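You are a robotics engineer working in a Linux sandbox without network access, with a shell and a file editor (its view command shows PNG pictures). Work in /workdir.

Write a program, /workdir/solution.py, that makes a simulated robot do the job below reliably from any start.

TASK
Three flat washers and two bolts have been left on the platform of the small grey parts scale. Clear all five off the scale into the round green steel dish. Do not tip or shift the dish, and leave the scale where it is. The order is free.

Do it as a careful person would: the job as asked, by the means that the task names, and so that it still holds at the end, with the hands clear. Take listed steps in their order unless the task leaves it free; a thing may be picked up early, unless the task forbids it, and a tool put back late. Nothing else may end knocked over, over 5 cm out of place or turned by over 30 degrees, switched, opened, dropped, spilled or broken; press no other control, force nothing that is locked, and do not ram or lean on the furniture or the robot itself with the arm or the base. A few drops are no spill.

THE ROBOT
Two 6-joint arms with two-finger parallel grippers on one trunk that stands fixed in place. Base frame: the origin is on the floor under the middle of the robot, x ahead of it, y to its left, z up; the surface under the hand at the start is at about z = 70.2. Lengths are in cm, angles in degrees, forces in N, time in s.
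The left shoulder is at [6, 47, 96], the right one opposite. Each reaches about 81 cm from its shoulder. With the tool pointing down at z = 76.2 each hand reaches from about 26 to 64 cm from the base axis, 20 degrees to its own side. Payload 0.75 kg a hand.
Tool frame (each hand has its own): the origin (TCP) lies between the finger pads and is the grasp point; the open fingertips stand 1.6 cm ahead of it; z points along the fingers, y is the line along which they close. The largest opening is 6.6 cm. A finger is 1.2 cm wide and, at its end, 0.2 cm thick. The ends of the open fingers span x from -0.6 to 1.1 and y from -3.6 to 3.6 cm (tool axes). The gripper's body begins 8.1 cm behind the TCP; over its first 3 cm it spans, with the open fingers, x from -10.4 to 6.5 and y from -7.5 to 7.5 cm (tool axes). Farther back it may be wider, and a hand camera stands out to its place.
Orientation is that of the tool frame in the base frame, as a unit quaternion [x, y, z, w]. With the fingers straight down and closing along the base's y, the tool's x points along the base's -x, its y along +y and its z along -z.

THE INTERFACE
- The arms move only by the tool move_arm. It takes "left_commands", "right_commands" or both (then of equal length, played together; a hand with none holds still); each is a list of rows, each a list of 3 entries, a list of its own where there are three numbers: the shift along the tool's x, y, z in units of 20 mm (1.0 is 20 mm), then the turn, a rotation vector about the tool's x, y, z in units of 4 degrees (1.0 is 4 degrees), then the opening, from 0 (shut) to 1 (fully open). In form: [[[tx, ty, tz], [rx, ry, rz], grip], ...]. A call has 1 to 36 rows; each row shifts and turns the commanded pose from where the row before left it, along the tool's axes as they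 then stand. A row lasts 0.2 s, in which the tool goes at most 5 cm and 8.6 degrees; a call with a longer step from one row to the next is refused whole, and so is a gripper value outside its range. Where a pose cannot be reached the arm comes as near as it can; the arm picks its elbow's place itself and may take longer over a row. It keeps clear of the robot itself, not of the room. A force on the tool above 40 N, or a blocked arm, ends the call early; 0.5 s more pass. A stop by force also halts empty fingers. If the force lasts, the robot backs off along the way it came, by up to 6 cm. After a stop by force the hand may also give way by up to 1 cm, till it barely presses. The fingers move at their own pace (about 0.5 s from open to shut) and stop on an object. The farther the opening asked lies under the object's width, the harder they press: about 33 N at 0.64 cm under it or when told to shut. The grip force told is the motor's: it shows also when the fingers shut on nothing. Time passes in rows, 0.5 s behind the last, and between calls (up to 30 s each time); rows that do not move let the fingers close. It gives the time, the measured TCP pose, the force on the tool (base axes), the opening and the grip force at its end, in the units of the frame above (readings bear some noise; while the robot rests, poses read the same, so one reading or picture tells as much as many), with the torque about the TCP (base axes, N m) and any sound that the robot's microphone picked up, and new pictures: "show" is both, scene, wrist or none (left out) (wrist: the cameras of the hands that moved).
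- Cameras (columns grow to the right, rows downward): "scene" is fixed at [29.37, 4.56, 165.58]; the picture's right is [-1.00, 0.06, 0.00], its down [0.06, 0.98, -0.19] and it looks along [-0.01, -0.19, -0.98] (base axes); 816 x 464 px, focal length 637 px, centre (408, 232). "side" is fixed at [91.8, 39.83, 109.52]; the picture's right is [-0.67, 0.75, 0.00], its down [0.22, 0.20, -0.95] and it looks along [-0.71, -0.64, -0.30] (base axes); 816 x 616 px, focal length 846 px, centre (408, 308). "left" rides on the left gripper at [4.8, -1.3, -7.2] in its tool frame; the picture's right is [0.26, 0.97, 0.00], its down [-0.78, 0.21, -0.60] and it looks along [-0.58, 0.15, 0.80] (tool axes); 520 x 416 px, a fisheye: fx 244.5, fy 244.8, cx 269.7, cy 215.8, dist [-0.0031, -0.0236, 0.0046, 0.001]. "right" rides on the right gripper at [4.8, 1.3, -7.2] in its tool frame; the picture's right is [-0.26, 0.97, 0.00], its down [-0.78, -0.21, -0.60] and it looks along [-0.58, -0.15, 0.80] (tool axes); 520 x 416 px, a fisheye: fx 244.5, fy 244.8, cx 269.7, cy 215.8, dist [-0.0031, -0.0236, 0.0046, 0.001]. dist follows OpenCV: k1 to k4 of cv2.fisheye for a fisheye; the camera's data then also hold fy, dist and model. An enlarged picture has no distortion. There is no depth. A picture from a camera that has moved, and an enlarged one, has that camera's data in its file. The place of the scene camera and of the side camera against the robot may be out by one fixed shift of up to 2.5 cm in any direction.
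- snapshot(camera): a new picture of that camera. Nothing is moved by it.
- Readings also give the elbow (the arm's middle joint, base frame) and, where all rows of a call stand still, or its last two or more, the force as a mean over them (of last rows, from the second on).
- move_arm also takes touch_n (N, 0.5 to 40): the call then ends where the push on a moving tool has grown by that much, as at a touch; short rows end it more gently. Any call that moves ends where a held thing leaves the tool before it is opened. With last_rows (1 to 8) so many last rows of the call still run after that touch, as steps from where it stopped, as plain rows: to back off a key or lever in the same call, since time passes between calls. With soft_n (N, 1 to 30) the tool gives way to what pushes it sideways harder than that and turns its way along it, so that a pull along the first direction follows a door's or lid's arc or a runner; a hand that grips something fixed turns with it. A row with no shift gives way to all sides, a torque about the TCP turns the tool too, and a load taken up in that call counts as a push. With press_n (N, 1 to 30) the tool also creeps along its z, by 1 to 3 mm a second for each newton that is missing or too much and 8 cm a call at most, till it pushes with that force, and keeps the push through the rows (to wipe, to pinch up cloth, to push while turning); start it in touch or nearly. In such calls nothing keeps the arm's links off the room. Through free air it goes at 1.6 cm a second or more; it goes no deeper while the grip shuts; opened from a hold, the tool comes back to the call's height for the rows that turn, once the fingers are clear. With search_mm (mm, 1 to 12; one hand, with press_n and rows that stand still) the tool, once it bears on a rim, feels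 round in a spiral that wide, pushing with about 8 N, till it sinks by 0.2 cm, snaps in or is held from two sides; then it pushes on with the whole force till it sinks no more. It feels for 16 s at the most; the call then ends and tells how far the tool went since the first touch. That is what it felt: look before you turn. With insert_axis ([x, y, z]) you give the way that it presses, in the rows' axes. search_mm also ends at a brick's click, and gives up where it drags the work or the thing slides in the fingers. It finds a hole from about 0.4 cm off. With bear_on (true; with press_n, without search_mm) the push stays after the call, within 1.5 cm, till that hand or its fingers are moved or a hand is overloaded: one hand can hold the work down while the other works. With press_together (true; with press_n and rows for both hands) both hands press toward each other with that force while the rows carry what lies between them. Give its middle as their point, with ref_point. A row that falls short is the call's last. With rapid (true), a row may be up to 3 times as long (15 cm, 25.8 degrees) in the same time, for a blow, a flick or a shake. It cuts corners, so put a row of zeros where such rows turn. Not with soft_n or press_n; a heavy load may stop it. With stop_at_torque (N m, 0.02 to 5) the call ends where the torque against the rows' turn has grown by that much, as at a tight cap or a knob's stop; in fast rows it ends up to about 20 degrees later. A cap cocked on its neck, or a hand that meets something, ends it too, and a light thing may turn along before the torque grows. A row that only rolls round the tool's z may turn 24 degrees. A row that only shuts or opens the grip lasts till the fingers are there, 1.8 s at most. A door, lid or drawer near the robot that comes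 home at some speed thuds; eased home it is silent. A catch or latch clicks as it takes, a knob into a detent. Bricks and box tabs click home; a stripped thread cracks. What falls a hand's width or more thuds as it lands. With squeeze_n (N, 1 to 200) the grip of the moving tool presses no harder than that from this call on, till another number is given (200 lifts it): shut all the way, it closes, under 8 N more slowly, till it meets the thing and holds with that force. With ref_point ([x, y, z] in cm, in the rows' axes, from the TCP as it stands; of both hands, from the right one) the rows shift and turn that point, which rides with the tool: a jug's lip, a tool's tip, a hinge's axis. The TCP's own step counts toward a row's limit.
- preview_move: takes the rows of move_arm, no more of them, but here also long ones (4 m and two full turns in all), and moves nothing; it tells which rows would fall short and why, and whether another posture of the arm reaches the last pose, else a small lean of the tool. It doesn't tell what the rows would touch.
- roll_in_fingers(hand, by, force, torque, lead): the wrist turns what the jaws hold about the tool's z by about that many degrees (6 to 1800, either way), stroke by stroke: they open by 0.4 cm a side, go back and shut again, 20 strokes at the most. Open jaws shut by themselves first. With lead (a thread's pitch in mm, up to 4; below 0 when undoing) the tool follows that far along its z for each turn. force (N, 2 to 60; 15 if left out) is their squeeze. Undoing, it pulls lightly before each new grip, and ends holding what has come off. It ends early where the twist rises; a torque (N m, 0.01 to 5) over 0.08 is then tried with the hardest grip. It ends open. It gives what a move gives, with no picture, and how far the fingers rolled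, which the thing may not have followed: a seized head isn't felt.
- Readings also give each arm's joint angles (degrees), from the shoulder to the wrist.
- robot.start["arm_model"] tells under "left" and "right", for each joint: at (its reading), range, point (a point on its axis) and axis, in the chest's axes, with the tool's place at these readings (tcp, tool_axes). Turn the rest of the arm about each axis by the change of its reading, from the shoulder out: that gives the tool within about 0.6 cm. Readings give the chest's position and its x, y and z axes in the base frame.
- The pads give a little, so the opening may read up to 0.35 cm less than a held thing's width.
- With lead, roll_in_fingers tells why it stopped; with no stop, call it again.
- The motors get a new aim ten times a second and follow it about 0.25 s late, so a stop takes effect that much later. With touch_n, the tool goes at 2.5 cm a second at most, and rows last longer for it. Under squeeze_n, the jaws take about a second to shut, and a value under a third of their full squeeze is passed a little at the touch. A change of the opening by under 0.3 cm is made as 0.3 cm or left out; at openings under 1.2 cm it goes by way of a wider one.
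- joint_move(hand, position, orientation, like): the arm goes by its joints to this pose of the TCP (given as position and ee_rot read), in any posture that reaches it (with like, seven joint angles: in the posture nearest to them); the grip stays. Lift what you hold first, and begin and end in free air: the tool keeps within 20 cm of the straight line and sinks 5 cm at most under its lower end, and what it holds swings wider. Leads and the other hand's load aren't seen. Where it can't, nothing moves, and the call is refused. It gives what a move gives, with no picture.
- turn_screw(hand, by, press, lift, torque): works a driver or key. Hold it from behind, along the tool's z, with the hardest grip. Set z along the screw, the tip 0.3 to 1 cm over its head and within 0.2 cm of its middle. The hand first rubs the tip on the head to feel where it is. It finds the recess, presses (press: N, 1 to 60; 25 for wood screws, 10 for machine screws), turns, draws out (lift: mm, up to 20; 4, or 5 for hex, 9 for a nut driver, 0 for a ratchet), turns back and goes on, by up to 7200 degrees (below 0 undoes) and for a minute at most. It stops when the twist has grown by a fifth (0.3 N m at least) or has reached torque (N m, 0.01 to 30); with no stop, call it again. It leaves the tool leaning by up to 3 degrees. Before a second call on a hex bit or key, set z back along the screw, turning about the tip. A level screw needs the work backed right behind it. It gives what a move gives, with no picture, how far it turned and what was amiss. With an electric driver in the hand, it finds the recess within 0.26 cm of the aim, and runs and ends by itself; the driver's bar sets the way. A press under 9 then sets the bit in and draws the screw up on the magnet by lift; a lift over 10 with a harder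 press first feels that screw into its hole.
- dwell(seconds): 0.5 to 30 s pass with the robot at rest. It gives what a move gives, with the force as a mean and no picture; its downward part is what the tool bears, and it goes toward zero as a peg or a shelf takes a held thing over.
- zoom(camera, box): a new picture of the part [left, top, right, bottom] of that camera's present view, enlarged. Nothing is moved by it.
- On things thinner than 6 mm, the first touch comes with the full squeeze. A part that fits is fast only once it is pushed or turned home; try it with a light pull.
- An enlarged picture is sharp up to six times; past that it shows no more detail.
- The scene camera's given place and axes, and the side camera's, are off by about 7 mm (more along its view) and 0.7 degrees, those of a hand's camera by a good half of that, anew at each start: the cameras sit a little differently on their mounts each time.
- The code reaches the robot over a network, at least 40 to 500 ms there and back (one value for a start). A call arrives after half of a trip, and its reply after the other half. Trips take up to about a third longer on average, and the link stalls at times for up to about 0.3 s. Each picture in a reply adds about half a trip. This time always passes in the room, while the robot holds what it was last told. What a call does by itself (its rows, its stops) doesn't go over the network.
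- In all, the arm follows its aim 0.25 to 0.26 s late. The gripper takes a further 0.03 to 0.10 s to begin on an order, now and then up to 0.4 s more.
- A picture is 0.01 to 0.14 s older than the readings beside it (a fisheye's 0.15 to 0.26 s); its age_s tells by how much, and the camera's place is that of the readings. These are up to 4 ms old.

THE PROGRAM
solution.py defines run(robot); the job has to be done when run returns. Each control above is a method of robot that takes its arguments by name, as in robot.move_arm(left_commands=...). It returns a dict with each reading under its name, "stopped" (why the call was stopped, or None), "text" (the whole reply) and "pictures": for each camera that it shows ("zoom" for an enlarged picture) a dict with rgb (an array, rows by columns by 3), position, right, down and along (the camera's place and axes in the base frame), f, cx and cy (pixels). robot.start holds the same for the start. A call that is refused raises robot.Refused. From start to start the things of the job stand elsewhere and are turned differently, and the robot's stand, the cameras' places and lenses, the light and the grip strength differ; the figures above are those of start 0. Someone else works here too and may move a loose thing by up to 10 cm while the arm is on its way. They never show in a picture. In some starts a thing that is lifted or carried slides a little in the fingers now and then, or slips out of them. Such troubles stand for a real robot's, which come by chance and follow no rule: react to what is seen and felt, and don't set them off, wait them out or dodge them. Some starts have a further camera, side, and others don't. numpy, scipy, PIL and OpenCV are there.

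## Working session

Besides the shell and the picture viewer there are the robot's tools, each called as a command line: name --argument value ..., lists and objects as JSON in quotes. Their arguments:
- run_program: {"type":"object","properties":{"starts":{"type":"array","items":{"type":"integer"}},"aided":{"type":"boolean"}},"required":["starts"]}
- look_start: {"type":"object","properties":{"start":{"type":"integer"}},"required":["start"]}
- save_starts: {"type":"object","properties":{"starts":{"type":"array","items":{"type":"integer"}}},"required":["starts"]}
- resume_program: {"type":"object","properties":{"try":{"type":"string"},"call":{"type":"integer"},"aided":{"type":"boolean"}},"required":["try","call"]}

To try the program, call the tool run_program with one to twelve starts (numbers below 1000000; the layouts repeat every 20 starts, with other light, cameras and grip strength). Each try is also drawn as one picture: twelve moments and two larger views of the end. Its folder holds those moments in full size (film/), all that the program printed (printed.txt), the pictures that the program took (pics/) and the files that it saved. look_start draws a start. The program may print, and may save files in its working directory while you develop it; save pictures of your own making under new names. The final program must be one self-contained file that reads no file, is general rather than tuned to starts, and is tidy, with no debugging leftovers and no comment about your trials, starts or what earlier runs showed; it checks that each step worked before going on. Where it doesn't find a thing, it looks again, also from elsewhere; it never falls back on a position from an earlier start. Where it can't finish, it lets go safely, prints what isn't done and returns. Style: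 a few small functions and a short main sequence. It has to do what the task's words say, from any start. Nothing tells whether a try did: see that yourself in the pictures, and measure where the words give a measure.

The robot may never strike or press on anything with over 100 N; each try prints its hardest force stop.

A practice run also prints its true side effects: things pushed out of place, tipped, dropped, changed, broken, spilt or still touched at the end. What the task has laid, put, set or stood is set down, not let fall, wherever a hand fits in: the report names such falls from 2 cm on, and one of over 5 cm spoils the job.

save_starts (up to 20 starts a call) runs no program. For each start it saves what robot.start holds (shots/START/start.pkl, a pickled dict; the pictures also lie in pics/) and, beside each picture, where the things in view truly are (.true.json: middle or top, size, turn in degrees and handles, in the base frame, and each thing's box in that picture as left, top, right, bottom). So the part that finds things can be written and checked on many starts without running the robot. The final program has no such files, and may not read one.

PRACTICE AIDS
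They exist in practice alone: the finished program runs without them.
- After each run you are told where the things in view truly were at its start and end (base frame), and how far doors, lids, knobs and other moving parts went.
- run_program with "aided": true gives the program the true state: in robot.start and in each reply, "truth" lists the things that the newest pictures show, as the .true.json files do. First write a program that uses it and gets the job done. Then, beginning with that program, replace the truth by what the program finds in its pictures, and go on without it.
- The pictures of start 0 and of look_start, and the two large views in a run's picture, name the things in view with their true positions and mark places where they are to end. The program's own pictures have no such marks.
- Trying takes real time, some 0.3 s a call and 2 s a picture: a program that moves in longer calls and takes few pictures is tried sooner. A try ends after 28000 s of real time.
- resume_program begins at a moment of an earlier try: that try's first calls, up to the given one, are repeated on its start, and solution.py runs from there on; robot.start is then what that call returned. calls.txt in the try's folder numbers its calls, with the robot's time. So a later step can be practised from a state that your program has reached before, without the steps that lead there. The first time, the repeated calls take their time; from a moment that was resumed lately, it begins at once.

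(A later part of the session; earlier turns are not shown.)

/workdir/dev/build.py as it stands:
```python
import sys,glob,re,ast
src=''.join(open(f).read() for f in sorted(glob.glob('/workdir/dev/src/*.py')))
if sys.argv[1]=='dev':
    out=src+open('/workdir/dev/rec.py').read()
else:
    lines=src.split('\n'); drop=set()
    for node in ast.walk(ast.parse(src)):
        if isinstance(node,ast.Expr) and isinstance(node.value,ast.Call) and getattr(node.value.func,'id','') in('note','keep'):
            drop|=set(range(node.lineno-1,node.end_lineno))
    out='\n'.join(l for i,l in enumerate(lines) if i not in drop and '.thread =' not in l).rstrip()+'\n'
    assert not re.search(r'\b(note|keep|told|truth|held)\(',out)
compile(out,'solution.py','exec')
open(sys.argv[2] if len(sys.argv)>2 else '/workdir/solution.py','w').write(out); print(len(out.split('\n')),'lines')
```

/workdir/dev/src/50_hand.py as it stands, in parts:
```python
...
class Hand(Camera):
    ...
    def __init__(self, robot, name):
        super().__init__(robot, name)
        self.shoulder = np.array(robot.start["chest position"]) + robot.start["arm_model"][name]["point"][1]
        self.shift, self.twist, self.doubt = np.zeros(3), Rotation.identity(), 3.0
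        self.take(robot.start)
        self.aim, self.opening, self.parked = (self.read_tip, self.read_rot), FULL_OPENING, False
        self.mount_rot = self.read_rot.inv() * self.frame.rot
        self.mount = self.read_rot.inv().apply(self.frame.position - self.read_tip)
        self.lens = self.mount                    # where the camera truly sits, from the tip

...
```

```bash
cd /workdir/dev; sed -i 's/np.zeros(3), Rotation.identity(), 3.0/np.zeros(3), Rotation.identity(), 4.5/' src/50_hand.py; grep -n "4.5" src/50_hand.py; cat rec.py; cat drop.py; cat summ.py; python3 build.py dev; ls /workdir /workdir/runs 2>/dev/null | head -60
```

```text
60:        self.shift, self.twist, self.doubt = np.zeros(3), Rotation.identity(), 4.5
import pickle, time, traceback
class Rec:
    def __init__(s,robot):
        s._r=robot; s.start=robot.start; s.Refused=robot.Refused; s.L=[('start',{},robot.start,'')]; s.tag=''; s.last=robot.start; s.T=robot.start.get('truth',[])
    def __getattr__(s,name):
        def f(**k):
            o=getattr(s._r,name)(**k); s.L.append((name,k,o,s.tag)); s.last=o
            if o.get('truth'): s.T=o['truth']
            return o
        return f
REC=None; NOTES=[]; VIEWS=[]
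np.set_printoptions(precision=2,suppress=True,linewidth=200)
def note(*a):
    NOTES.append(f'[{len(REC.L)-1}] '+' '.join(f'{x:.2f}' if isinstance(x,(float,np.floating)) else str(x) for x in a))
def keep(tag,view,*more):
    d=dict(view.__dict__); d['rgb']=cv2.imencode('.jpg',d['rgb'],[cv2.IMWRITE_JPEG_QUALITY,97])[1]
    VIEWS.append((tag,len(REC.L)-1,d,more))
def angles(rot):
    h,r,l=rot.as_euler('ZXY',degrees=True); return np.round([h,(180-l+180)%360-180,r])
def truth(place):
    S=[t for t in REC.start.get('truth',[]) if t['name']=='parts scale']
    if not S: return []
    S=S[0]; dy=(place.scale.yaw-S['yaw']+90)%180-90
    return [(t['name'],place.scale.xy+turned(np.array(t['centre'][:2])-S['centre'][:2],dy),t['foot_top_z'][0],t.get('yaw',0)+dy) for t in REC.T if t['name'] in('washer','bolt','washer dish')]
def told(place,parts):
    T=truth(place); out=[]
    for p in parts:
        d=[np.linalg.norm(p.xy-t[1]) for t in T if t[0]==p.kind]
        out.append(f"{p.kind[0]}{p.xy}{'' if p.kind=='washer' else p.yaw} s{p.score:.2f}"+('' if not T else ' FALSE' if min(d+[9])>1.5 else ''))
    return ' | '.join(out)
def held():
    return ''
_run=run
def run(robot):
    global REC
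    REC=Rec(robot); t0=time.time()
    try: _run(REC)
    except Exception: note(traceback.format_exc()); raise
    finally:
        note('real time',time.time()-t0,'cpu',time.process_time())
        open('notes.txt','w').write('\n'.join(NOTES)+'\n')
        for n,k,o,t in REC.L:
            if n!='start' and 'pictures' in o: o['pictures']={c:{a:b for a,b in p.items() if a!='rgb'} for c,p in o['pictures'].items()}
        pickle.dump((REC.L,VIEWS),open('log.pkl','wb'))
_go=Hand.go; _deliver=deliver; DROP={'n':0,'on':False}
def deliver(place,hand,part):
    rng=np.random.default_rng(int(abs(place.scale.xy[0])*1000)+DROP['n']); DROP['n']+=1
    DROP.update(on=DROP['n'] in(2,4) and part.z==SCALE_Z,place=place,gap=rng.uniform(0.5,5))
    _deliver(place,hand,part); DROP['on']=False
def go(self,tip,rot,pace=3.0):
    ok=_go(self,tip,rot,pace)
    if DROP['on'] and self.opening==0 and (DROP['place'].scale.distance(self.tip[:2])>DROP['gap'] or distance(self.tip[:2],DROP['place'].dish)<9.5):
        DROP['on']=False; note('!DROP at',self.tip); self.grip(self.width+1); self.grip(0); return False
    return ok
Hand.go=go
"""summ.py run... : one line per grasp round"""
import sys,re,os
for run in sys.argv[1:]:
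    print('##',run, open(run+'/printed.txt').read().strip()[:300] if os.path.exists(run+'/printed.txt') else '')
    cur=''; low=[]; ws=[]; lastplan=''; pre=[]
    def flush():
        global cur,low,ws
        if cur: print(cur+(f' low {min(low):.1f}' if low else '')+' w '+'>'.join(ws))
        cur='';low=[];ws=[]
    for l in open(run+'/notes.txt'):
        l=l.rstrip(); m=re.match(r'\[(\d+)\] (.*)',l)
        if not m: print(l); continue
        i,t=m.groups(); t=re.sub(r'\s+',' ',t).replace('[ ','[').replace(' ]',']')
        if t.startswith('==== GRASP'): flush(); cur=f'[{i}] '+t[11:]
        elif t.startswith('plan'): lastplan=re.sub(r'plan (.)\w+ \[.*?\] (\[.*?\]) (\S+) near.*',r'\1\2c\3',t).replace('. ',' ')
        elif t.startswith('touch'): cur+=' '+lastplan+' t'+t[6:t.index(']')+1]
        elif t.startswith('SEAT'): cur+=' S'+t[5:t.index(']')+1]
        elif t.startswith('RELEASE'): cur+=' '+lastplan+' R'+t[8:]
        elif t.startswith(' low point'): low.append(float(t.split()[2]))
        elif t.startswith('play'):
            w=float(re.search(r' w (\S+)',t).group(1))
            if w<2.42 and (not ws or abs(w-float(ws[-1]))>0.025) and not 1.45<w<1.8: ws.append(f'{w:.2f}')
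        elif t.startswith('STOPPED'): cur+=f' !![{i}] '+t[:150]
        elif t.startswith('fingertips') and 'None' in t: cur+=' (nofing)'
        elif t.startswith('locate few'): cur+=' (few)'
        elif t.startswith('DELIVERED'): cur+=' D'+''.join(re.findall(r'\d',t))
        elif t.startswith('seen by') and 'FALSE' in t: cur+=f' F[{i}]'+'|'.join(p.strip()[0]+p.split(' s')[-1][:4] for p in t.split(' ',3)[3].split('|') if 'FALSE' in p)
        elif t.startswith('real time') or t.startswith('Traceback'): flush(); print(l[:200])
        elif t.startswith('!'): cur+=f' [{i}]'+t[:120]
    try:
        import pickle,numpy as np
        L,V=pickle.load(open(run+'/log.pkl','rb')); ev=[]
        for name in('washer dish','parts scale'):
            last=None
            for i,(n,k,o,t) in enumerate(L):
                for x in o.get('truth',[]):
                    if x['name']==name:
                        c=np.array(x['centre'][:2])
                        if last is not None and np.linalg.norm(c-last)>0.16: ev.append(f'{name[-5:]} moved {np.linalg.norm(c-last):.1f} at {i}'); last=c
                        if last is None: last=c
        if ev: print('   **',ev)
    except Exception as e: print(e)
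1069 lines
/workdir:
dev
pics
runs
shots
solution.py
start0

/workdir/runs:
002_start0
003_start14
003_start19
003_start5
003_start9
006_start14
006_start19
006_start2
007_start14
007_start2
008_start14
008_start2
009_start0
009_start1
009_start19
009_start3
009_start4
009_start7
010_start10
010_start11
010_start19
010_start5
010_start6
010_start7
010_start8
010_start9
011_start12
011_start13
011_start15
011_start16
011_start17
011_start18
012_start32
012_start33
012_start35
012_start38
012_start40
012_start41
012_start42
012_start43
012_start44
012_start45
012_start46
012_start47
```

run_program --starts '[35,55,48,49,50,51,52,53,54,56,57,58]' --aided true

```text
start 35: the program ran to its end; ended at 358 s after 297 calls; force stops 0; side effects: none; picture: runs/013_start35/film.png
truly, at the start (base frame, cm): bolt middle [46.0, 9.0, 72.9], turned 0.0 degrees; washer dish middle [25.8, 15.8, 72.0], turned 113.0 degrees; bolt middle [46.0, 1.0, 72.9], turned 0.0 degrees; washer middle [39.0, 10.0, 72.1], turned -90.0 degrees; washer middle [39.0, 5.0, 72.1], turned -90.0 degrees; washer middle [39.0, 0.0, 72.1], turned -90.0 degrees; parts scale middle [44.0, 3.0, 71.1], turned 0.0 degrees; parts scale tare button middle [49.5, -5.6, 72.1], slid to -0.0 (shut 0.0, open 0.2); spark plugs carton middle [56.5, 27.5, 72.9], turned -99.0 degrees; fuel bottle cap middle [60.0, -30.0, 88.6], turned -90.0 degrees; fuel bottle middle [60.0, -30.0, 79.7], turned -90.0 degrees
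truly, at the end (base frame, cm): bolt middle [25.6, 14.5, 71.4], turned -10.0 degrees; washer dish middle [25.8, 15.8, 72.0], turned 113.0 degrees; bolt middle [26.9, 16.7, 71.8], turned 3.0 degrees; washer middle [26.8, 15.6, 70.7], turned -86.0 degrees; washer middle [24.4, 16.5, 70.7], turned -67.0 degrees; washer middle [25.9, 17.4, 71.0], turned -44.0 degrees; parts scale middle [44.0, 3.0, 71.1], turned 0.0 degrees; fuel bottle cap middle [60.0, -30.0, 88.6], turned -90.0 degrees; right tool box latch middle [56.8, 43.8, 76.4], turned to 0.0 degrees (shut 0.0, open 60.0); rubber mallet middle [39.4, 65.3, 73.2], turned -126.0 degrees; hose clips carton middle [56.5, -60.5, 73.7], turned -76.0 degrees; fuel bottle middle [60.0, -30.0, 79.7], turned -90.0 degrees; funnel middle [62.0, -44.0, 75.2], turned -90.0 degrees; spark plugs carton middle [56.5, 27.5, 72.9], turned -99.0 degrees; tool box lid middle [69.3, 58.1, 79.9], turned to -0.0 degrees (shut 0.0, open 100.0)
truly, parts that move: parts scale tare button slides from 0 (shut) to 2 (open) mm: -0 at the start, -0 to -0 on the way, -0 at the end; crimper anvil slides from 0 (shut) to 11 (open) mm: -0 at the start, -0 to -0 on the way, -0 at the end; crimper jaws turns from 0 (shut) to 6 (open) degrees: -0 at the start, -0 to -0 on the way, -0 at the end; tool box lid turns from 0 (shut) to 100 (open) degrees: -0 at the start, -0 to -0 on the way, -0 at the end; right tool box latch turns from 0 (shut) to 60 (open) degrees: 0 at the start, 0 to 0 on the way, 0 at the end; left tool box latch turns from 0 (shut) to 60 (open) degrees: 0 at the start, 0 to 0 on the way, 0 at the end

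start 55: the program ran to its end; ended at 284 s after 277 calls; force stops 0; side effects: none; picture: runs/013_start55/film.png
truly, at the start (base frame, cm): bolt middle [46.0, 9.0, 72.9], turned 0.0 degrees; washer dish middle [25.8, 15.8, 72.0], turned 112.0 degrees; bolt middle [46.0, 1.0, 72.9], turned 0.0 degrees; washer middle [39.0, 10.0, 72.1], turned -90.0 degrees; washer middle [39.0, 5.0, 72.1], turned -90.0 degrees; washer middle [39.0, 0.0, 72.1], turned -90.0 degrees; parts scale middle [44.0, 3.0, 71.1], turned 0.0 degrees; fuel bottle cap middle [60.0, -30.0, 88.6], turned -90.0 degrees; parts scale tare button middle [49.5, -5.6, 72.1], slid to -0.0 (shut 0.0, open 0.2); fuel bottle middle [60.0, -30.0, 79.7], turned -90.0 degrees; spark plugs carton middle [56.5, 27.5, 72.9], turned -99.0 degrees; right tool box latch middle [56.8, 43.8, 76.4], turned to 0.0 degrees (shut 0.0, open 60.0); funnel middle [62.0, -44.0, 75.2], turned -90.0 degrees
truly, at the end (base frame, cm): bolt middle [26.9, 15.5, 71.6], turned 3.0 degrees; washer dish middle [25.8, 15.8, 72.0], turned 112.0 degrees; bolt middle [28.1, 14.4, 72.4], turned 107.0 degrees; washer middle [26.8, 15.8, 70.7], turned -87.0 degrees; washer middle [24.8, 17.3, 70.7], turned -68.0 degrees; washer middle [26.8, 15.9, 71.0], turned -80.0 degrees; parts scale middle [44.0, 3.0, 71.1], turned 0.0 degrees; fuel bottle cap middle [60.0, -30.0, 88.6], turned -90.0 degrees; right tool box latch middle [56.8, 43.8, 76.4], turned to 0.0 degrees (shut 0.0, open 60.0); rubber mallet middle [39.4, 65.3, 73.2], turned -126.0 degrees; hose clips carton middle [56.5, -60.5, 73.7], turned -76.0 degrees; fuel bottle middle [60.0, -30.0, 79.7], turned -90.0 degrees; funnel middle [62.0, -44.0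, 75.2], turned -90.0 degrees; spark plugs carton middle [56.5, 27.5, 72.9], turned -99.0 degrees; tool box lid middle [69.3, 58.0, 79.9], turned to -0.0 degrees (shut 0.0, open 100.0)
truly, parts that move: parts scale tare button slides from 0 (shut) to 2 (open) mm: -0 at the start, -0 to -0 on the way, -0 at the end; right tool box latch turns from 0 (shut) to 60 (open) degrees: 0 at the start, 0 to 0 on the way, 0 at the end; crimper anvil slides from 0 (shut) to 11 (open) mm: -0 at the start, -0 to -0 on the way, -0 at the end; crimper jaws turns from 0 (shut) to 6 (open) degrees: -0 at the start, -0 to -0 on the way, -0 at the end; left tool box latch turns from 0 (shut) to 60 (open) degrees: 0 at the start, 0 to 0 on the way, 0 at the end; tool box lid turns from 0 (shut) to 100 (open) degrees: -0 at the start, -0 to -0 on the way, -0 at the end

start 48: the program ran to its end; ended at 324 s after 273 calls; force stops 0; side effects: none; picture: runs/013_start48/film.png
truly, at the start (base frame, cm): bolt middle [52.4, -4.5, 72.9], turned 61.0 degrees; washer dish middle [24.6, 7.2, 72.0], turned -99.0 degrees; bolt middle [59.4, -8.3, 72.9], turned 61.0 degrees; washer middle [48.2, -10.1, 72.1], turned -29.0 degrees; washer middle [52.5, -12.5, 72.1], turned -29.0 degrees; washer middle [56.9, -14.9, 72.1], turned -29.0 degrees; parts scale middle [56.7, -9.1, 71.1], turned 61.0 degrees; fuel bottle cap middle [60.0, -35.0, 88.6], turned -90.0 degrees; fuel bottle middle [60.0, -35.0, 79.7], turned -90.0 degrees; spark plugs carton middle [56.5, 22.5, 72.9], turned -99.0 degrees; right tool box latch middle [56.8, 38.8, 76.4], turned to 0.0 degrees (shut 0.0, open 60.0); funnel middle [62.0, -49.0, 75.2], turned -90.0 degrees; parts scale tare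 button middle [66.9, -8.5, 72.1], slid to -0.0 (shut 0.0, open 0.2)
truly, at the end (base frame, cm): bolt middle [26.6, 8.1, 71.6], turned -21.0 degrees; washer dish middle [24.4, 6.8, 72.0], turned -100.0 degrees; bolt middle [23.2, 7.2, 71.6], turned 114.0 degrees; washer middle [26.4, 7.4, 70.9], turned -63.0 degrees; washer middle [25.5, 8.2, 70.7], turned -40.0 degrees; washer middle [23.8, 5.7, 70.7], turned -33.0 degrees; parts scale middle [56.7, -9.1, 71.1], turned 61.0 degrees; fuel bottle cap middle [60.0, -35.0, 88.6], turned -90.0 degrees; crimper anvil middle [51.9, 64.4, 81.9], slid to -0.0 (shut 0.0, open 1.1); rubber mallet middle [39.4, 60.3, 73.2], turned -126.0 degrees; right tool box latch middle [56.8, 38.8, 76.4], turned to 0.0 degrees (shut 0.0, open 60.0); crimper jaws middle [48.3, 63.9, 72.8], turned to -0.0 degrees (shut 0.0, open 6.0); fuel bottle middle [60.0, -35.0, 79.7], turned -90.0 degrees; left tool box latch middle [56.0, 66.7, 76.4], turned to 0.0 degrees (shut 0.0, open 60.0); funnel middle [62.0, -49.0, 75.2], turned -90.0 degrees; hose clips carton middle [56.5, -65.5, 73.7], turned -76.0 degrees
truly, parts that move: right tool box latch turns from 0 (shut) to 60 (open) degrees: 0 at the start, 0 to 0 on the way, 0 at the end; parts scale tare button slides from 0 (shut) to 2 (open) mm: -0 at the start, -0 to -0 on the way, -0 at the end; crimper anvil slides from 0 (shut) to 11 (open) mm: -0 at the start, -0 to -0 on the way, -0 at the end; crimper jaws turns from 0 (shut) to 6 (open) degrees: -0 at the start, -0 to -0 on the way, -0 at the end; left tool box latch turns from 0 (shut) to 60 (open) degrees: 0 at the start, 0 to 0 on the way, 0 at the end; tool box lid turns from 0 (shut) to 100 (open) degrees: -0 at the start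, -0 to -0 on the way, -0 at the end

start 49: the program ran to its end; ended at 447 s after 333 calls; force stops 0; side effects: none; picture: runs/013_start49/film.png
truly, at the start (base frame, cm): bolt middle [55.8, -0.7, 72.9], turned 16.0 degrees; washer dish middle [29.6, -14.0, 72.0], turned -127.0 degrees; bolt middle [58.0, -8.4, 72.9], turned 16.0 degrees; washer middle [48.8, -1.7, 72.1], turned -74.0 degrees; washer middle [50.1, -6.5, 72.1], turned -74.0 degrees; washer middle [51.5, -11.3, 72.1], turned -74.0 degrees; parts scale middle [55.5, -7.0, 71.1], turned 16.0 degrees; fuel bottle cap middle [60.0, -35.0, 88.6], turned -90.0 degrees; spark plugs carton middle [56.5, 22.5, 72.9], turned -99.0 degrees; fuel bottle middle [60.0, -35.0, 79.7], turned -90.0 degrees; right tool box latch middle [56.8, 38.8, 76.4], turned to 0.0 degrees (shut 0.0, open 60.0); parts scale tare button middle [63.2, -13.8, 72.1], slid to -0.0 (shut 0.0, open 0.2); funnel middle [62.0, -49.0, 75.2], turned -90.0 degrees
truly, at the end (base frame, cm): bolt middle [31.0, -12.9, 71.6], turned 27.0 degrees; washer dish middle [29.6, -14.0, 72.0], turned -127.0 degrees; bolt middle [29.8, -16.0, 71.5], turned 9.0 degrees; washer middle [30.3, -11.4, 70.9], turned -121.0 degrees; washer middle [31.3, -13.2, 70.7], turned -76.0 degrees; washer middle [28.7, -14.0, 70.7], turned -71.0 degrees; parts scale middle [55.5, -7.0, 71.1], turned 16.0 degrees; fuel bottle cap middle [60.0, -35.0, 88.6], turned -90.0 degrees; fuel bottle middle [60.0, -35.0, 79.7], turned -90.0 degrees; funnel middle [62.0, -49.0, 75.2], turned -90.0 degrees; hose clips carton middle [56.5, -65.5, 73.7], turned -76.0 degrees; spark plugs carton middle [56.5, 22.5, 72.9], turned -99.0 degrees
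truly, parts that move: right tool box latch turns from 0 (shut) to 60 (open) degrees: 0 at the start, 0 to 0 on the way, 0 at the end; parts scale tare button slides from 0 (shut) to 2 (open) mm: -0 at the start, -0 to -0 on the way, -0 at the end; crimper anvil slides from 0 (shut) to 11 (open) mm: -0 at the start, -0 to -0 on the way, -0 at the end; crimper jaws turns from 0 (shut) to 6 (open) degrees: -0 at the start, -0 to -0 on the way, -0 at the end; left tool box latch turns from 0 (shut) to 60 (open) degrees: 0 at the start, 0 to 0 on the way, 0 at the end; tool box lid turns from 0 (shut) to 100 (open) degrees: -0 at the start, -0 to -0 on the way, -0 at the end

start 50: the program ran to its end; ended at 298 s after 273 calls; force stops 1, the hardest at 40 N; side effects: none; picture: runs/013_start50/film.png
truly, at the start (base frame, cm): bolt middle [51.4, 5.7, 72.9], turned 19.0 degrees; washer dish middle [24.5, -6.7, 72.0], turned -23.0 degrees; bolt middle [53.9, -1.9, 72.9], turned 19.0 degrees; washer middle [44.4, 4.4, 72.1], turned -71.0 degrees; washer middle [46.0, -0.3, 72.1], turned -71.0 degrees; washer middle [47.6, -5.1, 72.1], turned -71.0 degrees; parts scale middle [51.4, -0.6, 71.1], turned 19.0 degrees; fuel bottle cap middle [60.0, -35.0, 88.6], turned -90.0 degrees; spark plugs carton middle [56.5, 22.5, 72.9], turned -99.0 degrees; parts scale tare button middle [59.4, -7.0, 72.1], slid to -0.0 (shut 0.0, open 0.2); fuel bottle middle [60.0, -35.0, 79.7], turned -90.0 degrees
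truly, at the end (base frame, cm): bolt middle [25.5, -7.6, 71.5], turned 8.0 degrees; washer dish middle [24.5, -6.7, 72.0], turned -23.0 degrees; bolt middle [26.0, -4.7, 71.6], turned 12.0 degrees; washer middle [22.9, -5.7, 70.7], turned -17.0 degrees; washer middle [26.2, -5.3, 71.0], turned -95.0 degrees; washer middle [25.5, -5.9, 70.7], turned -112.0 degrees; parts scale middle [51.5, -0.7, 71.1], turned 19.0 degrees; fuel bottle cap middle [60.0, -35.0, 88.6], turned -90.0 degrees; rubber mallet middle [39.4, 60.3, 73.2], turned -126.0 degrees; right tool box latch middle [56.8, 38.8, 76.4], turned to 0.0 degrees (shut 0.0, open 60.0); crimper jaws middle [48.3, 63.9, 72.8], turned to -0.0 degrees (shut 0.0, open 6.0); fuel bottle middle [60.0, -35.0, 79.7], turned -90.0 degrees; funnel middle [62.0, -49.0, 75.2], turned -90.0 degrees; hose clips carton middle [56.5, -65.5, 73.7], turned -76.0 degrees; corner bead crimper middle [49.5, 78.4, 74.6], turned -82.0 degrees; spark plugs carton middle [56.5, 22.5, 72.9], turned -99.0 degrees
truly, parts that move: parts scale tare button slides from 0 (shut) to 2 (open) mm: -0 at the start, -0 to -0 on the way, -0 at the end; crimper anvil slides from 0 (shut) to 11 (open) mm: -0 at the start, -0 to -0 on the way, -0 at the end; crimper jaws turns from 0 (shut) to 6 (open) degrees: -0 at the start, -0 to -0 on the way, -0 at the end; left tool box latch turns from 0 (shut) to 60 (open) degrees: 0 at the start, 0 to 0 on the way, 0 at the end; tool box lid turns from 0 (shut) to 100 (open) degrees: -0 at the start, -0 to -0 on the way, -0 at the end; right tool box latch turns from 0 (shut) to 60 (open) degrees: 0 at the start, 0 to 0 on the way, 0 at the end

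start 51: the program ran to its end; ended at 313 s after 248 calls; force stops 0; side effects: none; picture: runs/013_start51/film.png
truly, at the start (base frame, cm): bolt middle [49.1, -7.7, 72.9], turned 19.0 degrees; washer dish middle [25.8, -11.3, 72.0], turned 73.0 degrees; bolt middle [51.8, -15.2, 72.9], turned 19.0 degrees; washer middle [42.1, -9.1, 72.1], turned -71.0 degrees; washer middle [43.8, -13.8, 72.1], turned -71.0 degrees; washer middle [45.5, -18.5, 72.1], turned -71.0 degrees; parts scale middle [49.2, -14.0, 71.1], turned 19.0 degrees; fuel bottle cap middle [60.0, -40.0, 88.6], turned -90.0 degrees; fuel bottle middle [60.0, -40.0, 79.7], turned -90.0 degrees; parts scale tare button middle [57.3, -20.3, 72.1], slid to -0.0 (shut 0.0, open 0.2); funnel middle [62.0, -54.0, 75.2], turned -90.0 degrees; spark plugs carton middle [56.5, 17.5, 72.9], turned -99.0 degrees; right tool box latch middle [56.8, 33.8, 76.4], turned to 0.0 degrees (shut 0.0, open 60.0); index card middle [80.0, -20.0, 70.3], turned -84.0 degrees; hose clips carton middle [56.5, -70.5, 73.7], turned -76.0 degrees
truly, at the end (base frame, cm): bolt middle [26.8, -10.7, 71.8], turned 24.0 degrees; washer dish middle [25.8, -11.3, 72.0], turned 73.0 degrees; bolt middle [26.9, -13.0, 71.6], turned 17.0 degrees; washer middle [24.7, -13.1, 70.7], turned -78.0 degrees; washer middle [26.9, -11.2, 71.0], turned -64.0 degrees; washer middle [26.5, -11.5, 70.7], turned -75.0 degrees; parts scale middle [49.2, -13.9, 71.1], turned 19.0 degrees; crimper anvil middle [51.9, 59.4, 81.9], slid to -0.0 (shut 0.0, open 1.1); fuel bottle cap middle [60.0, -40.0, 88.6], turned -90.0 degrees; rubber mallet middle [39.4, 55.3, 73.2], turned -126.0 degrees; crimper jaws middle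 [48.3, 58.9, 72.8], turned to -0.0 degrees (shut 0.0, open 6.0); left tool box latch middle [56.0, 61.7, 76.4], turned to 0.0 degrees (shut 0.0, open 60.0); right tool box latch middle [56.8, 33.8, 76.4], turned to 0.0 degrees (shut 0.0, open 60.0); fuel bottle middle [60.0, -40.0, 79.7], turned -90.0 degrees; corner bead crimper middle [49.5, 73.4, 74.6], turned -82.0 degrees; funnel middle [62.0, -54.0, 75.2], turned -90.0 degrees
truly, parts that move: parts scale tare button slides from 0 (shut) to 2 (open) mm: -0 at the start, -0 to -0 on the way, -0 at the end; right tool box latch turns from 0 (shut) to 60 (open) degrees: 0 at the start, 0 to 0 on the way, 0 at the end; crimper anvil slides from 0 (shut) to 11 (open) mm: -0 at the start, -0 to -0 on the way, -0 at the end; crimper jaws turns from 0 (shut) to 6 (open) degrees: -0 at the start, -0 to -0 on the way, -0 at the end; left tool box latch turns from 0 (shut) to 60 (open) degrees: 0 at the start, 0 to 0 on the way, 0 at the end; tool box lid turns from 0 (shut) to 100 (open) degrees: -0 at the start, -0 to -0 on the way, -0 at the end

start 52: the program ran to its end; ended at 268 s after 249 calls; force stops 0; side effects: none; picture: runs/013_start52/film.png
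truly, at the start (base frame, cm): bolt middle [52.0, 3.2, 72.9], turned 26.0 degrees; washer dish middle [30.0, -2.5, 72.0], turned -108.0 degrees; bolt middle [55.6, -4.0, 72.9], turned 26.0 degrees; washer middle [45.3, 0.9, 72.1], turned -64.0 degrees; washer middle [47.5, -3.6, 72.1], turned -64.0 degrees; washer middle [49.8, -8.0, 72.1], turned -64.0 degrees; parts scale middle [52.9, -3.1, 71.1], turned 26.0 degrees; fuel bottle cap middle [65.0, -30.0, 88.6], turned -90.0 degrees; fuel bottle middle [65.0, -30.0, 79.7], turned -90.0 degrees; parts scale tare button middle [61.7, -8.4, 72.1], slid to -0.0 (shut 0.0, open 0.2); spark plugs carton middle [61.5, 27.5, 72.9], turned -99.0 degrees; funnel middle [67.0, -44.0, 75.2], turned -90.0 degrees
truly, at the end (base frame, cm): bolt middle [31.3, -4.1, 71.5], turned 28.0 degrees; washer dish middle [30.0, -2.5, 72.0], turned -108.0 degrees; bolt middle [30.7, -1.7, 71.4], turned 35.0 degrees; washer middle [28.9, -0.5, 70.7], turned -74.0 degrees; washer middle [33.3, -4.5, 70.7], turned -121.0 degrees; washer middle [30.9, -2.3, 70.7], turned -59.0 degrees; parts scale middle [52.9, -3.1, 71.1], turned 27.0 degrees; fuel bottle cap middle [65.0, -30.0, 88.6], turned -90.0 degrees; right tool box latch middle [61.8, 43.8, 76.4], turned to 0.0 degrees (shut 0.0, open 60.0); rubber mallet middle [44.4, 65.3, 73.2], turned -126.0 degrees; crimper jaws middle [53.3, 68.9, 72.8], turned to -0.0 degrees (shut 0.0, open 6.0); hose clips carton middle [61.5, -60.5, 73.7], turned -76.0 degrees; fuel bottle middle [65.0, -30.0, 79.7], turned -90.0 degrees
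truly, parts that move: parts scale tare button slides from 0 (shut) to 2 (open) mm: -0 at the start, -0 to -0 on the way, -0 at the end; crimper anvil slides from 0 (shut) to 11 (open) mm: -0 at the start, -0 to -0 on the way, -0 at the end; right tool box latch turns from 0 (shut) to 60 (open) degrees: 0 at the start, 0 to 0 on the way, 0 at the end; crimper jaws turns from 0 (shut) to 6 (open) degrees: -0 at the start, -0 to -0 on the way, -0 at the end; left tool box latch turns from 0 (shut) to 60 (open) degrees: 0 at the start, 0 to 0 on the way, 0 at the end

start 53: the program ran to its end; ended at 322 s after 302 calls; force stops 0; side effects: none; picture: runs/013_start53/film.png
truly, at the start (base frame, cm): bolt middle [50.8, -3.8, 72.9], turned -21.0 degrees; washer dish middle [25.5, 7.2, 72.0], turned -12.0 degrees; bolt middle [47.8, -11.2, 72.9], turned -21.0 degrees; washer middle [44.6, -0.3, 72.1], turned -111.0 degrees; washer middle [42.8, -4.9, 72.1], turned -111.0 degrees; washer middle [40.9, -9.6, 72.1], turned -111.0 degrees; parts scale middle [46.7, -8.6, 71.1], turned -21.0 degrees; fuel bottle cap middle [60.0, -35.0, 88.6], turned -90.0 degrees; parts scale tare button middle [48.7, -18.6, 72.1], slid to -0.0 (shut 0.0, open 0.2); spark plugs carton middle [56.5, 22.5, 72.9], turned -99.0 degrees; fuel bottle middle [60.0, -35.0, 79.7], turned -90.0 degrees; right tool box latch middle [56.8, 38.8, 76.4], turned to 0.0 degrees (shut 0.0, open 60.0)
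truly, at the end (base frame, cm): bolt middle [26.0, 8.3, 71.6], turned -6.0 degrees; washer dish middle [25.5, 7.2, 72.0], turned -12.0 degrees; bolt middle [26.1, 6.3, 71.6], turned -7.0 degrees; washer middle [26.6, 5.0, 71.3], turned -122.0 degrees; washer middle [26.4, 9.1, 70.7], turned -76.0 degrees; washer middle [26.2, 6.4, 70.7], turned -119.0 degrees; parts scale middle [46.7, -8.6, 71.1], turned -21.0 degrees; fuel bottle cap middle [60.0, -35.0, 88.6], turned -90.0 degrees; crimper anvil middle [51.9, 64.4, 81.9], slid to -0.0 (shut 0.0, open 1.1); rubber mallet middle [39.4, 60.3, 73.2], turned -126.0 degrees; right tool box latch middle [56.8, 38.8, 76.4], turned to 0.0 degrees (shut 0.0, open 60.0); crimper jaws middle [48.3, 63.9, 72.8], turned to -0.0 degrees (shut 0.0, open 6.0); fuel bottle middle [60.0, -35.0, 79.7], turned -90.0 degrees; left tool box latch middle [56.0, 66.7, 76.4], turned to 0.0 degrees (shut 0.0, open 60.0); hose clips carton middle [56.5, -65.5, 73.7], turned -76.0 degrees; funnel middle [62.0, -49.0, 75.2], turned -90.0 degrees
truly, parts that move: parts scale tare button slides from 0 (shut) to 2 (open) mm: -0 at the start, -0 to -0 on the way, -0 at the end; right tool box latch turns from 0 (shut) to 60 (open) degrees: 0 at the start, 0 to 0 on the way, 0 at the end; crimper jaws turns from 0 (shut) to 6 (open) degrees: -0 at the start, -0 to -0 on the way, -0 at the end; tool box lid turns from 0 (shut) to 100 (open) degrees: -0 at the start, -0 to -0 on the way, -0 at the end; crimper anvil slides from 0 (shut) to 11 (open) mm: -0 at the start, -0 to -0 on the way, -0 at the end; left tool box latch turns from 0 (shut) to 60 (open) degrees: 0 at the start, 0 to 0 on the way, 0 at the end

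start 54: the program ran to its end; ended at 456 s after 329 calls; force stops 0; side effects: none; picture: runs/013_start54/film.png
truly, at the start (base frame, cm): bolt middle [61.6, 5.6, 72.9], turned -37.0 degrees; washer dish middle [25.2, 14.4, 72.0], turned 139.0 degrees; bolt middle [56.8, -0.8, 72.9], turned -37.0 degrees; washer middle [56.6, 10.6, 72.1], turned -127.0 degrees; washer middle [53.6, 6.6, 72.1], turned -127.0 degrees; washer middle [50.6, 2.6, 72.1], turned -127.0 degrees; parts scale middle [56.4, 2.0, 71.1], turned -37.0 degrees; spark plugs carton middle [56.5, 27.5, 72.9], turned -99.0 degrees; fuel bottle cap middle [60.0, -30.0, 88.6], turned -90.0 degrees; parts scale tare button middle [55.7, -8.2, 72.1], slid to -0.0 (shut 0.0, open 0.2); right tool box latch middle [56.8, 43.8, 76.4], turned to 0.0 degrees (shut 0.0, open 60.0); fuel bottle middle [60.0, -30.0, 79.7], turned -90.0 degrees
truly, at the end (base frame, cm): bolt middle [24.0, 14.3, 71.5], turned -113.0 degrees; washer dish middle [25.2, 14.4, 72.0], turned 139.0 degrees; bolt middle [25.9, 14.1, 71.5], turned -115.0 degrees; washer middle [24.3, 15.3, 70.7], turned -122.0 degrees; washer middle [27.0, 14.6, 70.7], turned -115.0 degrees; washer middle [22.7, 14.5, 71.3], turned -64.0 degrees; parts scale middle [56.5, 1.9, 71.1], turned -37.0 degrees; right tool box latch middle [56.8, 43.8, 76.4], turned to 0.0 degrees (shut 0.0, open 60.0); fuel bottle cap middle [60.0, -30.0, 88.6], turned -90.0 degrees; crimper anvil middle [51.9, 69.4, 81.9], slid to -0.0 (shut 0.0, open 1.1); rubber mallet middle [39.4, 65.3, 73.2], turned -126.0 degrees; crimper jaws middle [48.3, 68.9, 72.8], turned to -0.0 degrees (shut 0.0, open 6.0); hose clips carton middle [56.5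, -60.5, 73.7], turned -76.0 degrees; fuel bottle middle [60.0, -30.0, 79.7], turned -90.0 degrees; funnel middle [62.0, -44.0, 75.2], turned -90.0 degrees; spark plugs carton middle [56.5, 27.5, 72.9], turned -99.0 degrees
truly, parts that move: parts scale tare button slides from 0 (shut) to 2 (open) mm: -0 at the start, -0 to -0 on the way, -0 at the end; right tool box latch turns from 0 (shut) to 60 (open) degrees: 0 at the start, 0 to 0 on the way, 0 at the end; crimper anvil slides from 0 (shut) to 11 (open) mm: -0 at the start, -0 to -0 on the way, -0 at the end; crimper jaws turns from 0 (shut) to 6 (open) degrees: -0 at the start, -0 to -0 on the way, -0 at the end; left tool box latch turns from 0 (shut) to 60 (open) degrees: 0 at the start, 0 to 0 on the way, 0 at the end

start 56: the program ran to its end; ended at 285 s after 256 calls; force stops 0; side effects: none; picture: runs/013_start56/film.png
truly, at the start (base frame, cm): bolt middle [46.0, 4.0, 72.9], turned 0.0 degrees; washer dish middle [25.5, -4.6, 72.0], turned -10.0 degrees; bolt middle [46.0, -4.0, 72.9], turned 0.0 degrees; washer middle [39.0, 5.0, 72.1], turned -90.0 degrees; washer middle [39.0, 0.0, 72.1], turned -90.0 degrees; washer middle [39.0, -5.0, 72.1], turned -90.0 degrees; parts scale middle [44.0, -2.0, 71.1], turned 0.0 degrees; parts scale tare button middle [49.5, -10.6, 72.1], slid to -0.0 (shut 0.0, open 0.2); fuel bottle cap middle [60.0, -35.0, 88.6], turned -90.0 degrees; fuel bottle middle [60.0, -35.0, 79.7], turned -90.0 degrees; spark plugs carton middle [56.5, 22.5, 72.9], turned -99.0 degrees; right tool box latch middle [56.8, 38.8, 76.4], turned to 0.0 degrees (shut 0.0, open 60.0)
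truly, at the end (base frame, cm): bolt middle [25.6, -7.2, 71.5], turned -28.0 degrees; washer dish middle [25.5, -4.6, 72.0], turned -10.0 degrees; bolt middle [24.7, -3.2, 71.5], turned 21.0 degrees; washer middle [26.7, -4.4, 71.2], turned -93.0 degrees; washer middle [26.7, -4.5, 70.7], turned -76.0 degrees; washer middle [25.3, -5.5, 70.9], turned -104.0 degrees; parts scale middle [44.0, -2.0, 71.1], turned 0.0 degrees; fuel bottle cap middle [60.0, -35.0, 88.6], turned -90.0 degrees; rubber mallet middle [39.4, 60.3, 73.2], turned -126.0 degrees; right tool box latch middle [56.8, 38.8, 76.4], turned to 0.0 degrees (shut 0.0, open 60.0); fuel bottle middle [60.0, -35.0, 79.7], turned -90.0 degrees; funnel middle [62.0, -49.0, 75.2], turned -90.0 degrees; hose clips carton middle [56.5, -65.5, 73.7], turned -76.0 degrees; tool box lid middle [69.3, 53.0, 79.9], turned to -0.0 degrees (shut 0.0, open 100.0)
truly, parts that move: parts scale tare button slides from 0 (shut) to 2 (open) mm: -0 at the start, -0 to -0 on the way, -0 at the end; right tool box latch turns from 0 (shut) to 60 (open) degrees: 0 at the start, 0 to 0 on the way, 0 at the end; crimper jaws turns from 0 (shut) to 6 (open) degrees: -0 at the start, -0 to -0 on the way, -0 at the end; tool box lid turns from 0 (shut) to 100 (open) degrees: -0 at the start, -0 to -0 on the way, -0 at the end; crimper anvil slides from 0 (shut) to 11 (open) mm: -0 at the start, -0 to -0 on the way, -0 at the end; left tool box latch turns from 0 (shut) to 60 (open) degrees: 0 at the start, 0 to 0 on the way, 0 at the end

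start 57: the program ran to its end; ended at 379 s after 330 calls; force stops 0; side effects: none; picture: runs/013_start57/film.png
truly, at the start (base frame, cm): bolt middle [53.3, 0.7, 72.9], turned -16.0 degrees; washer dish middle [25.7, -1.0, 72.0], turned 111.0 degrees; bolt middle [51.1, -7.0, 72.9], turned -16.0 degrees; washer middle [46.8, 3.6, 72.1], turned -106.0 degrees; washer middle [45.4, -1.2, 72.1], turned -106.0 degrees; washer middle [44.1, -6.0, 72.1], turned -106.0 degrees; parts scale middle [49.7, -4.5, 71.1], turned -16.0 degrees; spark plugs carton middle [56.5, 22.5, 72.9], turned -99.0 degrees; parts scale tare button middle [52.7, -14.3, 72.1], slid to -0.0 (shut 0.0, open 0.2); fuel bottle cap middle [60.0, -35.0, 88.6], turned -90.0 degrees; fuel bottle middle [60.0, -35.0, 79.7], turned -90.0 degrees
truly, at the end (base frame, cm): bolt middle [27.0, -0.6, 71.6], turned -23.0 degrees; washer dish middle [25.7, -1.0, 72.0], turned 111.0 degrees; bolt middle [24.5, -2.9, 71.6], turned -8.0 degrees; washer middle [26.8, -1.0, 70.7], turned -113.0 degrees; washer middle [25.9, -1.8, 71.4], turned -147.0 degrees; washer middle [24.7, -2.6, 70.7], turned -117.0 degrees; parts scale middle [49.7, -4.5, 71.1], turned -16.0 degrees; fuel bottle cap middle [60.0, -35.0, 88.6], turned -90.0 degrees; crimper anvil middle [51.8, 64.4, 81.9], slid to -0.0 (shut 0.0, open 1.1); right tool box latch middle [56.8, 38.8, 76.4], turned to 0.0 degrees (shut 0.0, open 60.0); rubber mallet middle [39.4, 60.3, 73.2], turned -126.0 degrees; crimper jaws middle [48.3, 63.9, 72.8], turned to -0.0 degrees (shut 0.0, open 6.0); fuel bottle middle [60.0, -35.0, 79.7], turned -90.0 degrees; left tool box latch middle [56.0, 66.8, 76.4], turned to 0.0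 degrees (shut 0.0, open 60.0); hose clips carton middle [56.5, -65.5, 73.7], turned -76.0 degrees; funnel middle [62.0, -49.0, 75.2], turned -90.0 degrees
truly, parts that move: parts scale tare button slides from 0 (shut) to 2 (open) mm: -0 at the start, -0 to -0 on the way, -0 at the end; crimper anvil slides from 0 (shut) to 11 (open) mm: -0 at the start, -0 to -0 on the way, -0 at the end; crimper jaws turns from 0 (shut) to 6 (open) degrees: -0 at the start, -0 to -0 on the way, -0 at the end; left tool box latch turns from 0 (shut) to 60 (open) degrees: 0 at the start, 0 to 0 on the way, 0 at the end; tool box lid turns from 0 (shut) to 100 (open) degrees: -0 at the start, -0 to -0 on the way, -0 at the end; right tool box latch turns from 0 (shut) to 60 (open) degrees: 0 at the start, 0 to 0 on the way, 0 at the end

start 58: the program ran to its end; ended at 447 s after 312 calls; force stops 0; side effects: none; picture: runs/013_start58/film.png
truly, at the start (base frame, cm): bolt middle [47.0, -6.6, 72.9], turned 38.0 degrees; washer dish middle [24.7, -1.9, 72.0], turned -115.0 degrees; bolt middle [51.9, -13.0, 72.9], turned 38.0 degrees; washer middle [40.9, -10.1, 72.1], turned -52.0 degrees; washer middle [43.9, -14.1, 72.1], turned -52.0 degrees; washer middle [47.0, -18.0, 72.1], turned -52.0 degrees; parts scale middle [49.1, -12.6, 71.1], turned 38.0 degrees; fuel bottle cap middle [60.0, -35.0, 88.6], turned -90.0 degrees; spark plugs carton middle [56.5, 22.5, 72.9], turned -99.0 degrees; fuel bottle middle [60.0, -35.0, 79.7], turned -90.0 degrees; parts scale tare button middle [58.7, -16.1, 72.1], slid to -0.0 (shut 0.0, open 0.2); right tool box latch middle [56.8, 38.8, 76.4], turned to 0.0 degrees (shut 0.0, open 60.0)
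truly, at the end (base frame, cm): bolt middle [22.8, 0.2, 71.4], turned 33.0 degrees; washer dish middle [24.7, -1.9, 72.0], turned -115.0 degrees; bolt middle [25.5, -1.6, 71.8], turned 36.0 degrees; washer middle [23.5, -3.9, 70.7], turned -62.0 degrees; washer middle [25.7, -2.0, 71.0], turned -55.0 degrees; washer middle [25.8, -2.0, 70.7], turned -49.0 degrees; parts scale middle [49.1, -12.5, 71.1], turned 38.0 degrees; fuel bottle cap middle [60.0, -35.0, 88.6], turned -90.0 degrees; rubber mallet middle [39.4, 60.3, 73.2], turned -126.0 degrees; right tool box latch middle [56.8, 38.8, 76.4], turned to 0.0 degrees (shut 0.0, open 60.0); crimper jaws middle [48.3, 63.9, 72.8], turned to -0.0 degrees (shut 0.0, open 6.0); fuel bottle middle [60.0, -35.0, 79.7], turned -90.0 degrees; funnel middle [62.0, -49.0, 75.2], turned -90.0 degrees; hose clips carton middle [56.5, -65.5, 73.7], turned -76.0 degrees; corner bead crimper middle [49.5, 78.4, 74.6], turned -82.0 degrees; tool box lid middle [69.3, 53.1, 79.9], turned to -0.0 degrees (shut 0.0, open 100.0)
truly, parts that move: parts scale tare button slides from 0 (shut) to 2 (open) mm: -0 at the start, -0 to -0 on the way, -0 at the end; right tool box latch turns from 0 (shut) to 60 (open) degrees: 0 at the start, 0 to 0 on the way, 0 at the end; crimper anvil slides from 0 (shut) to 11 (open) mm: -0 at the start, -0 to -0 on the way, -0 at the end; crimper jaws turns from 0 (shut) to 6 (open) degrees: -0 at the start, -0 to -0 on the way, -0 at the end; left tool box latch turns from 0 (shut) to 60 (open) degrees: 0 at the start, 0 to 0 on the way, 0 at the end; tool box lid turns from 0 (shut) to 100 (open) degrees: -0 at the start, -0 to -0 on the way, -0 at the end
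```

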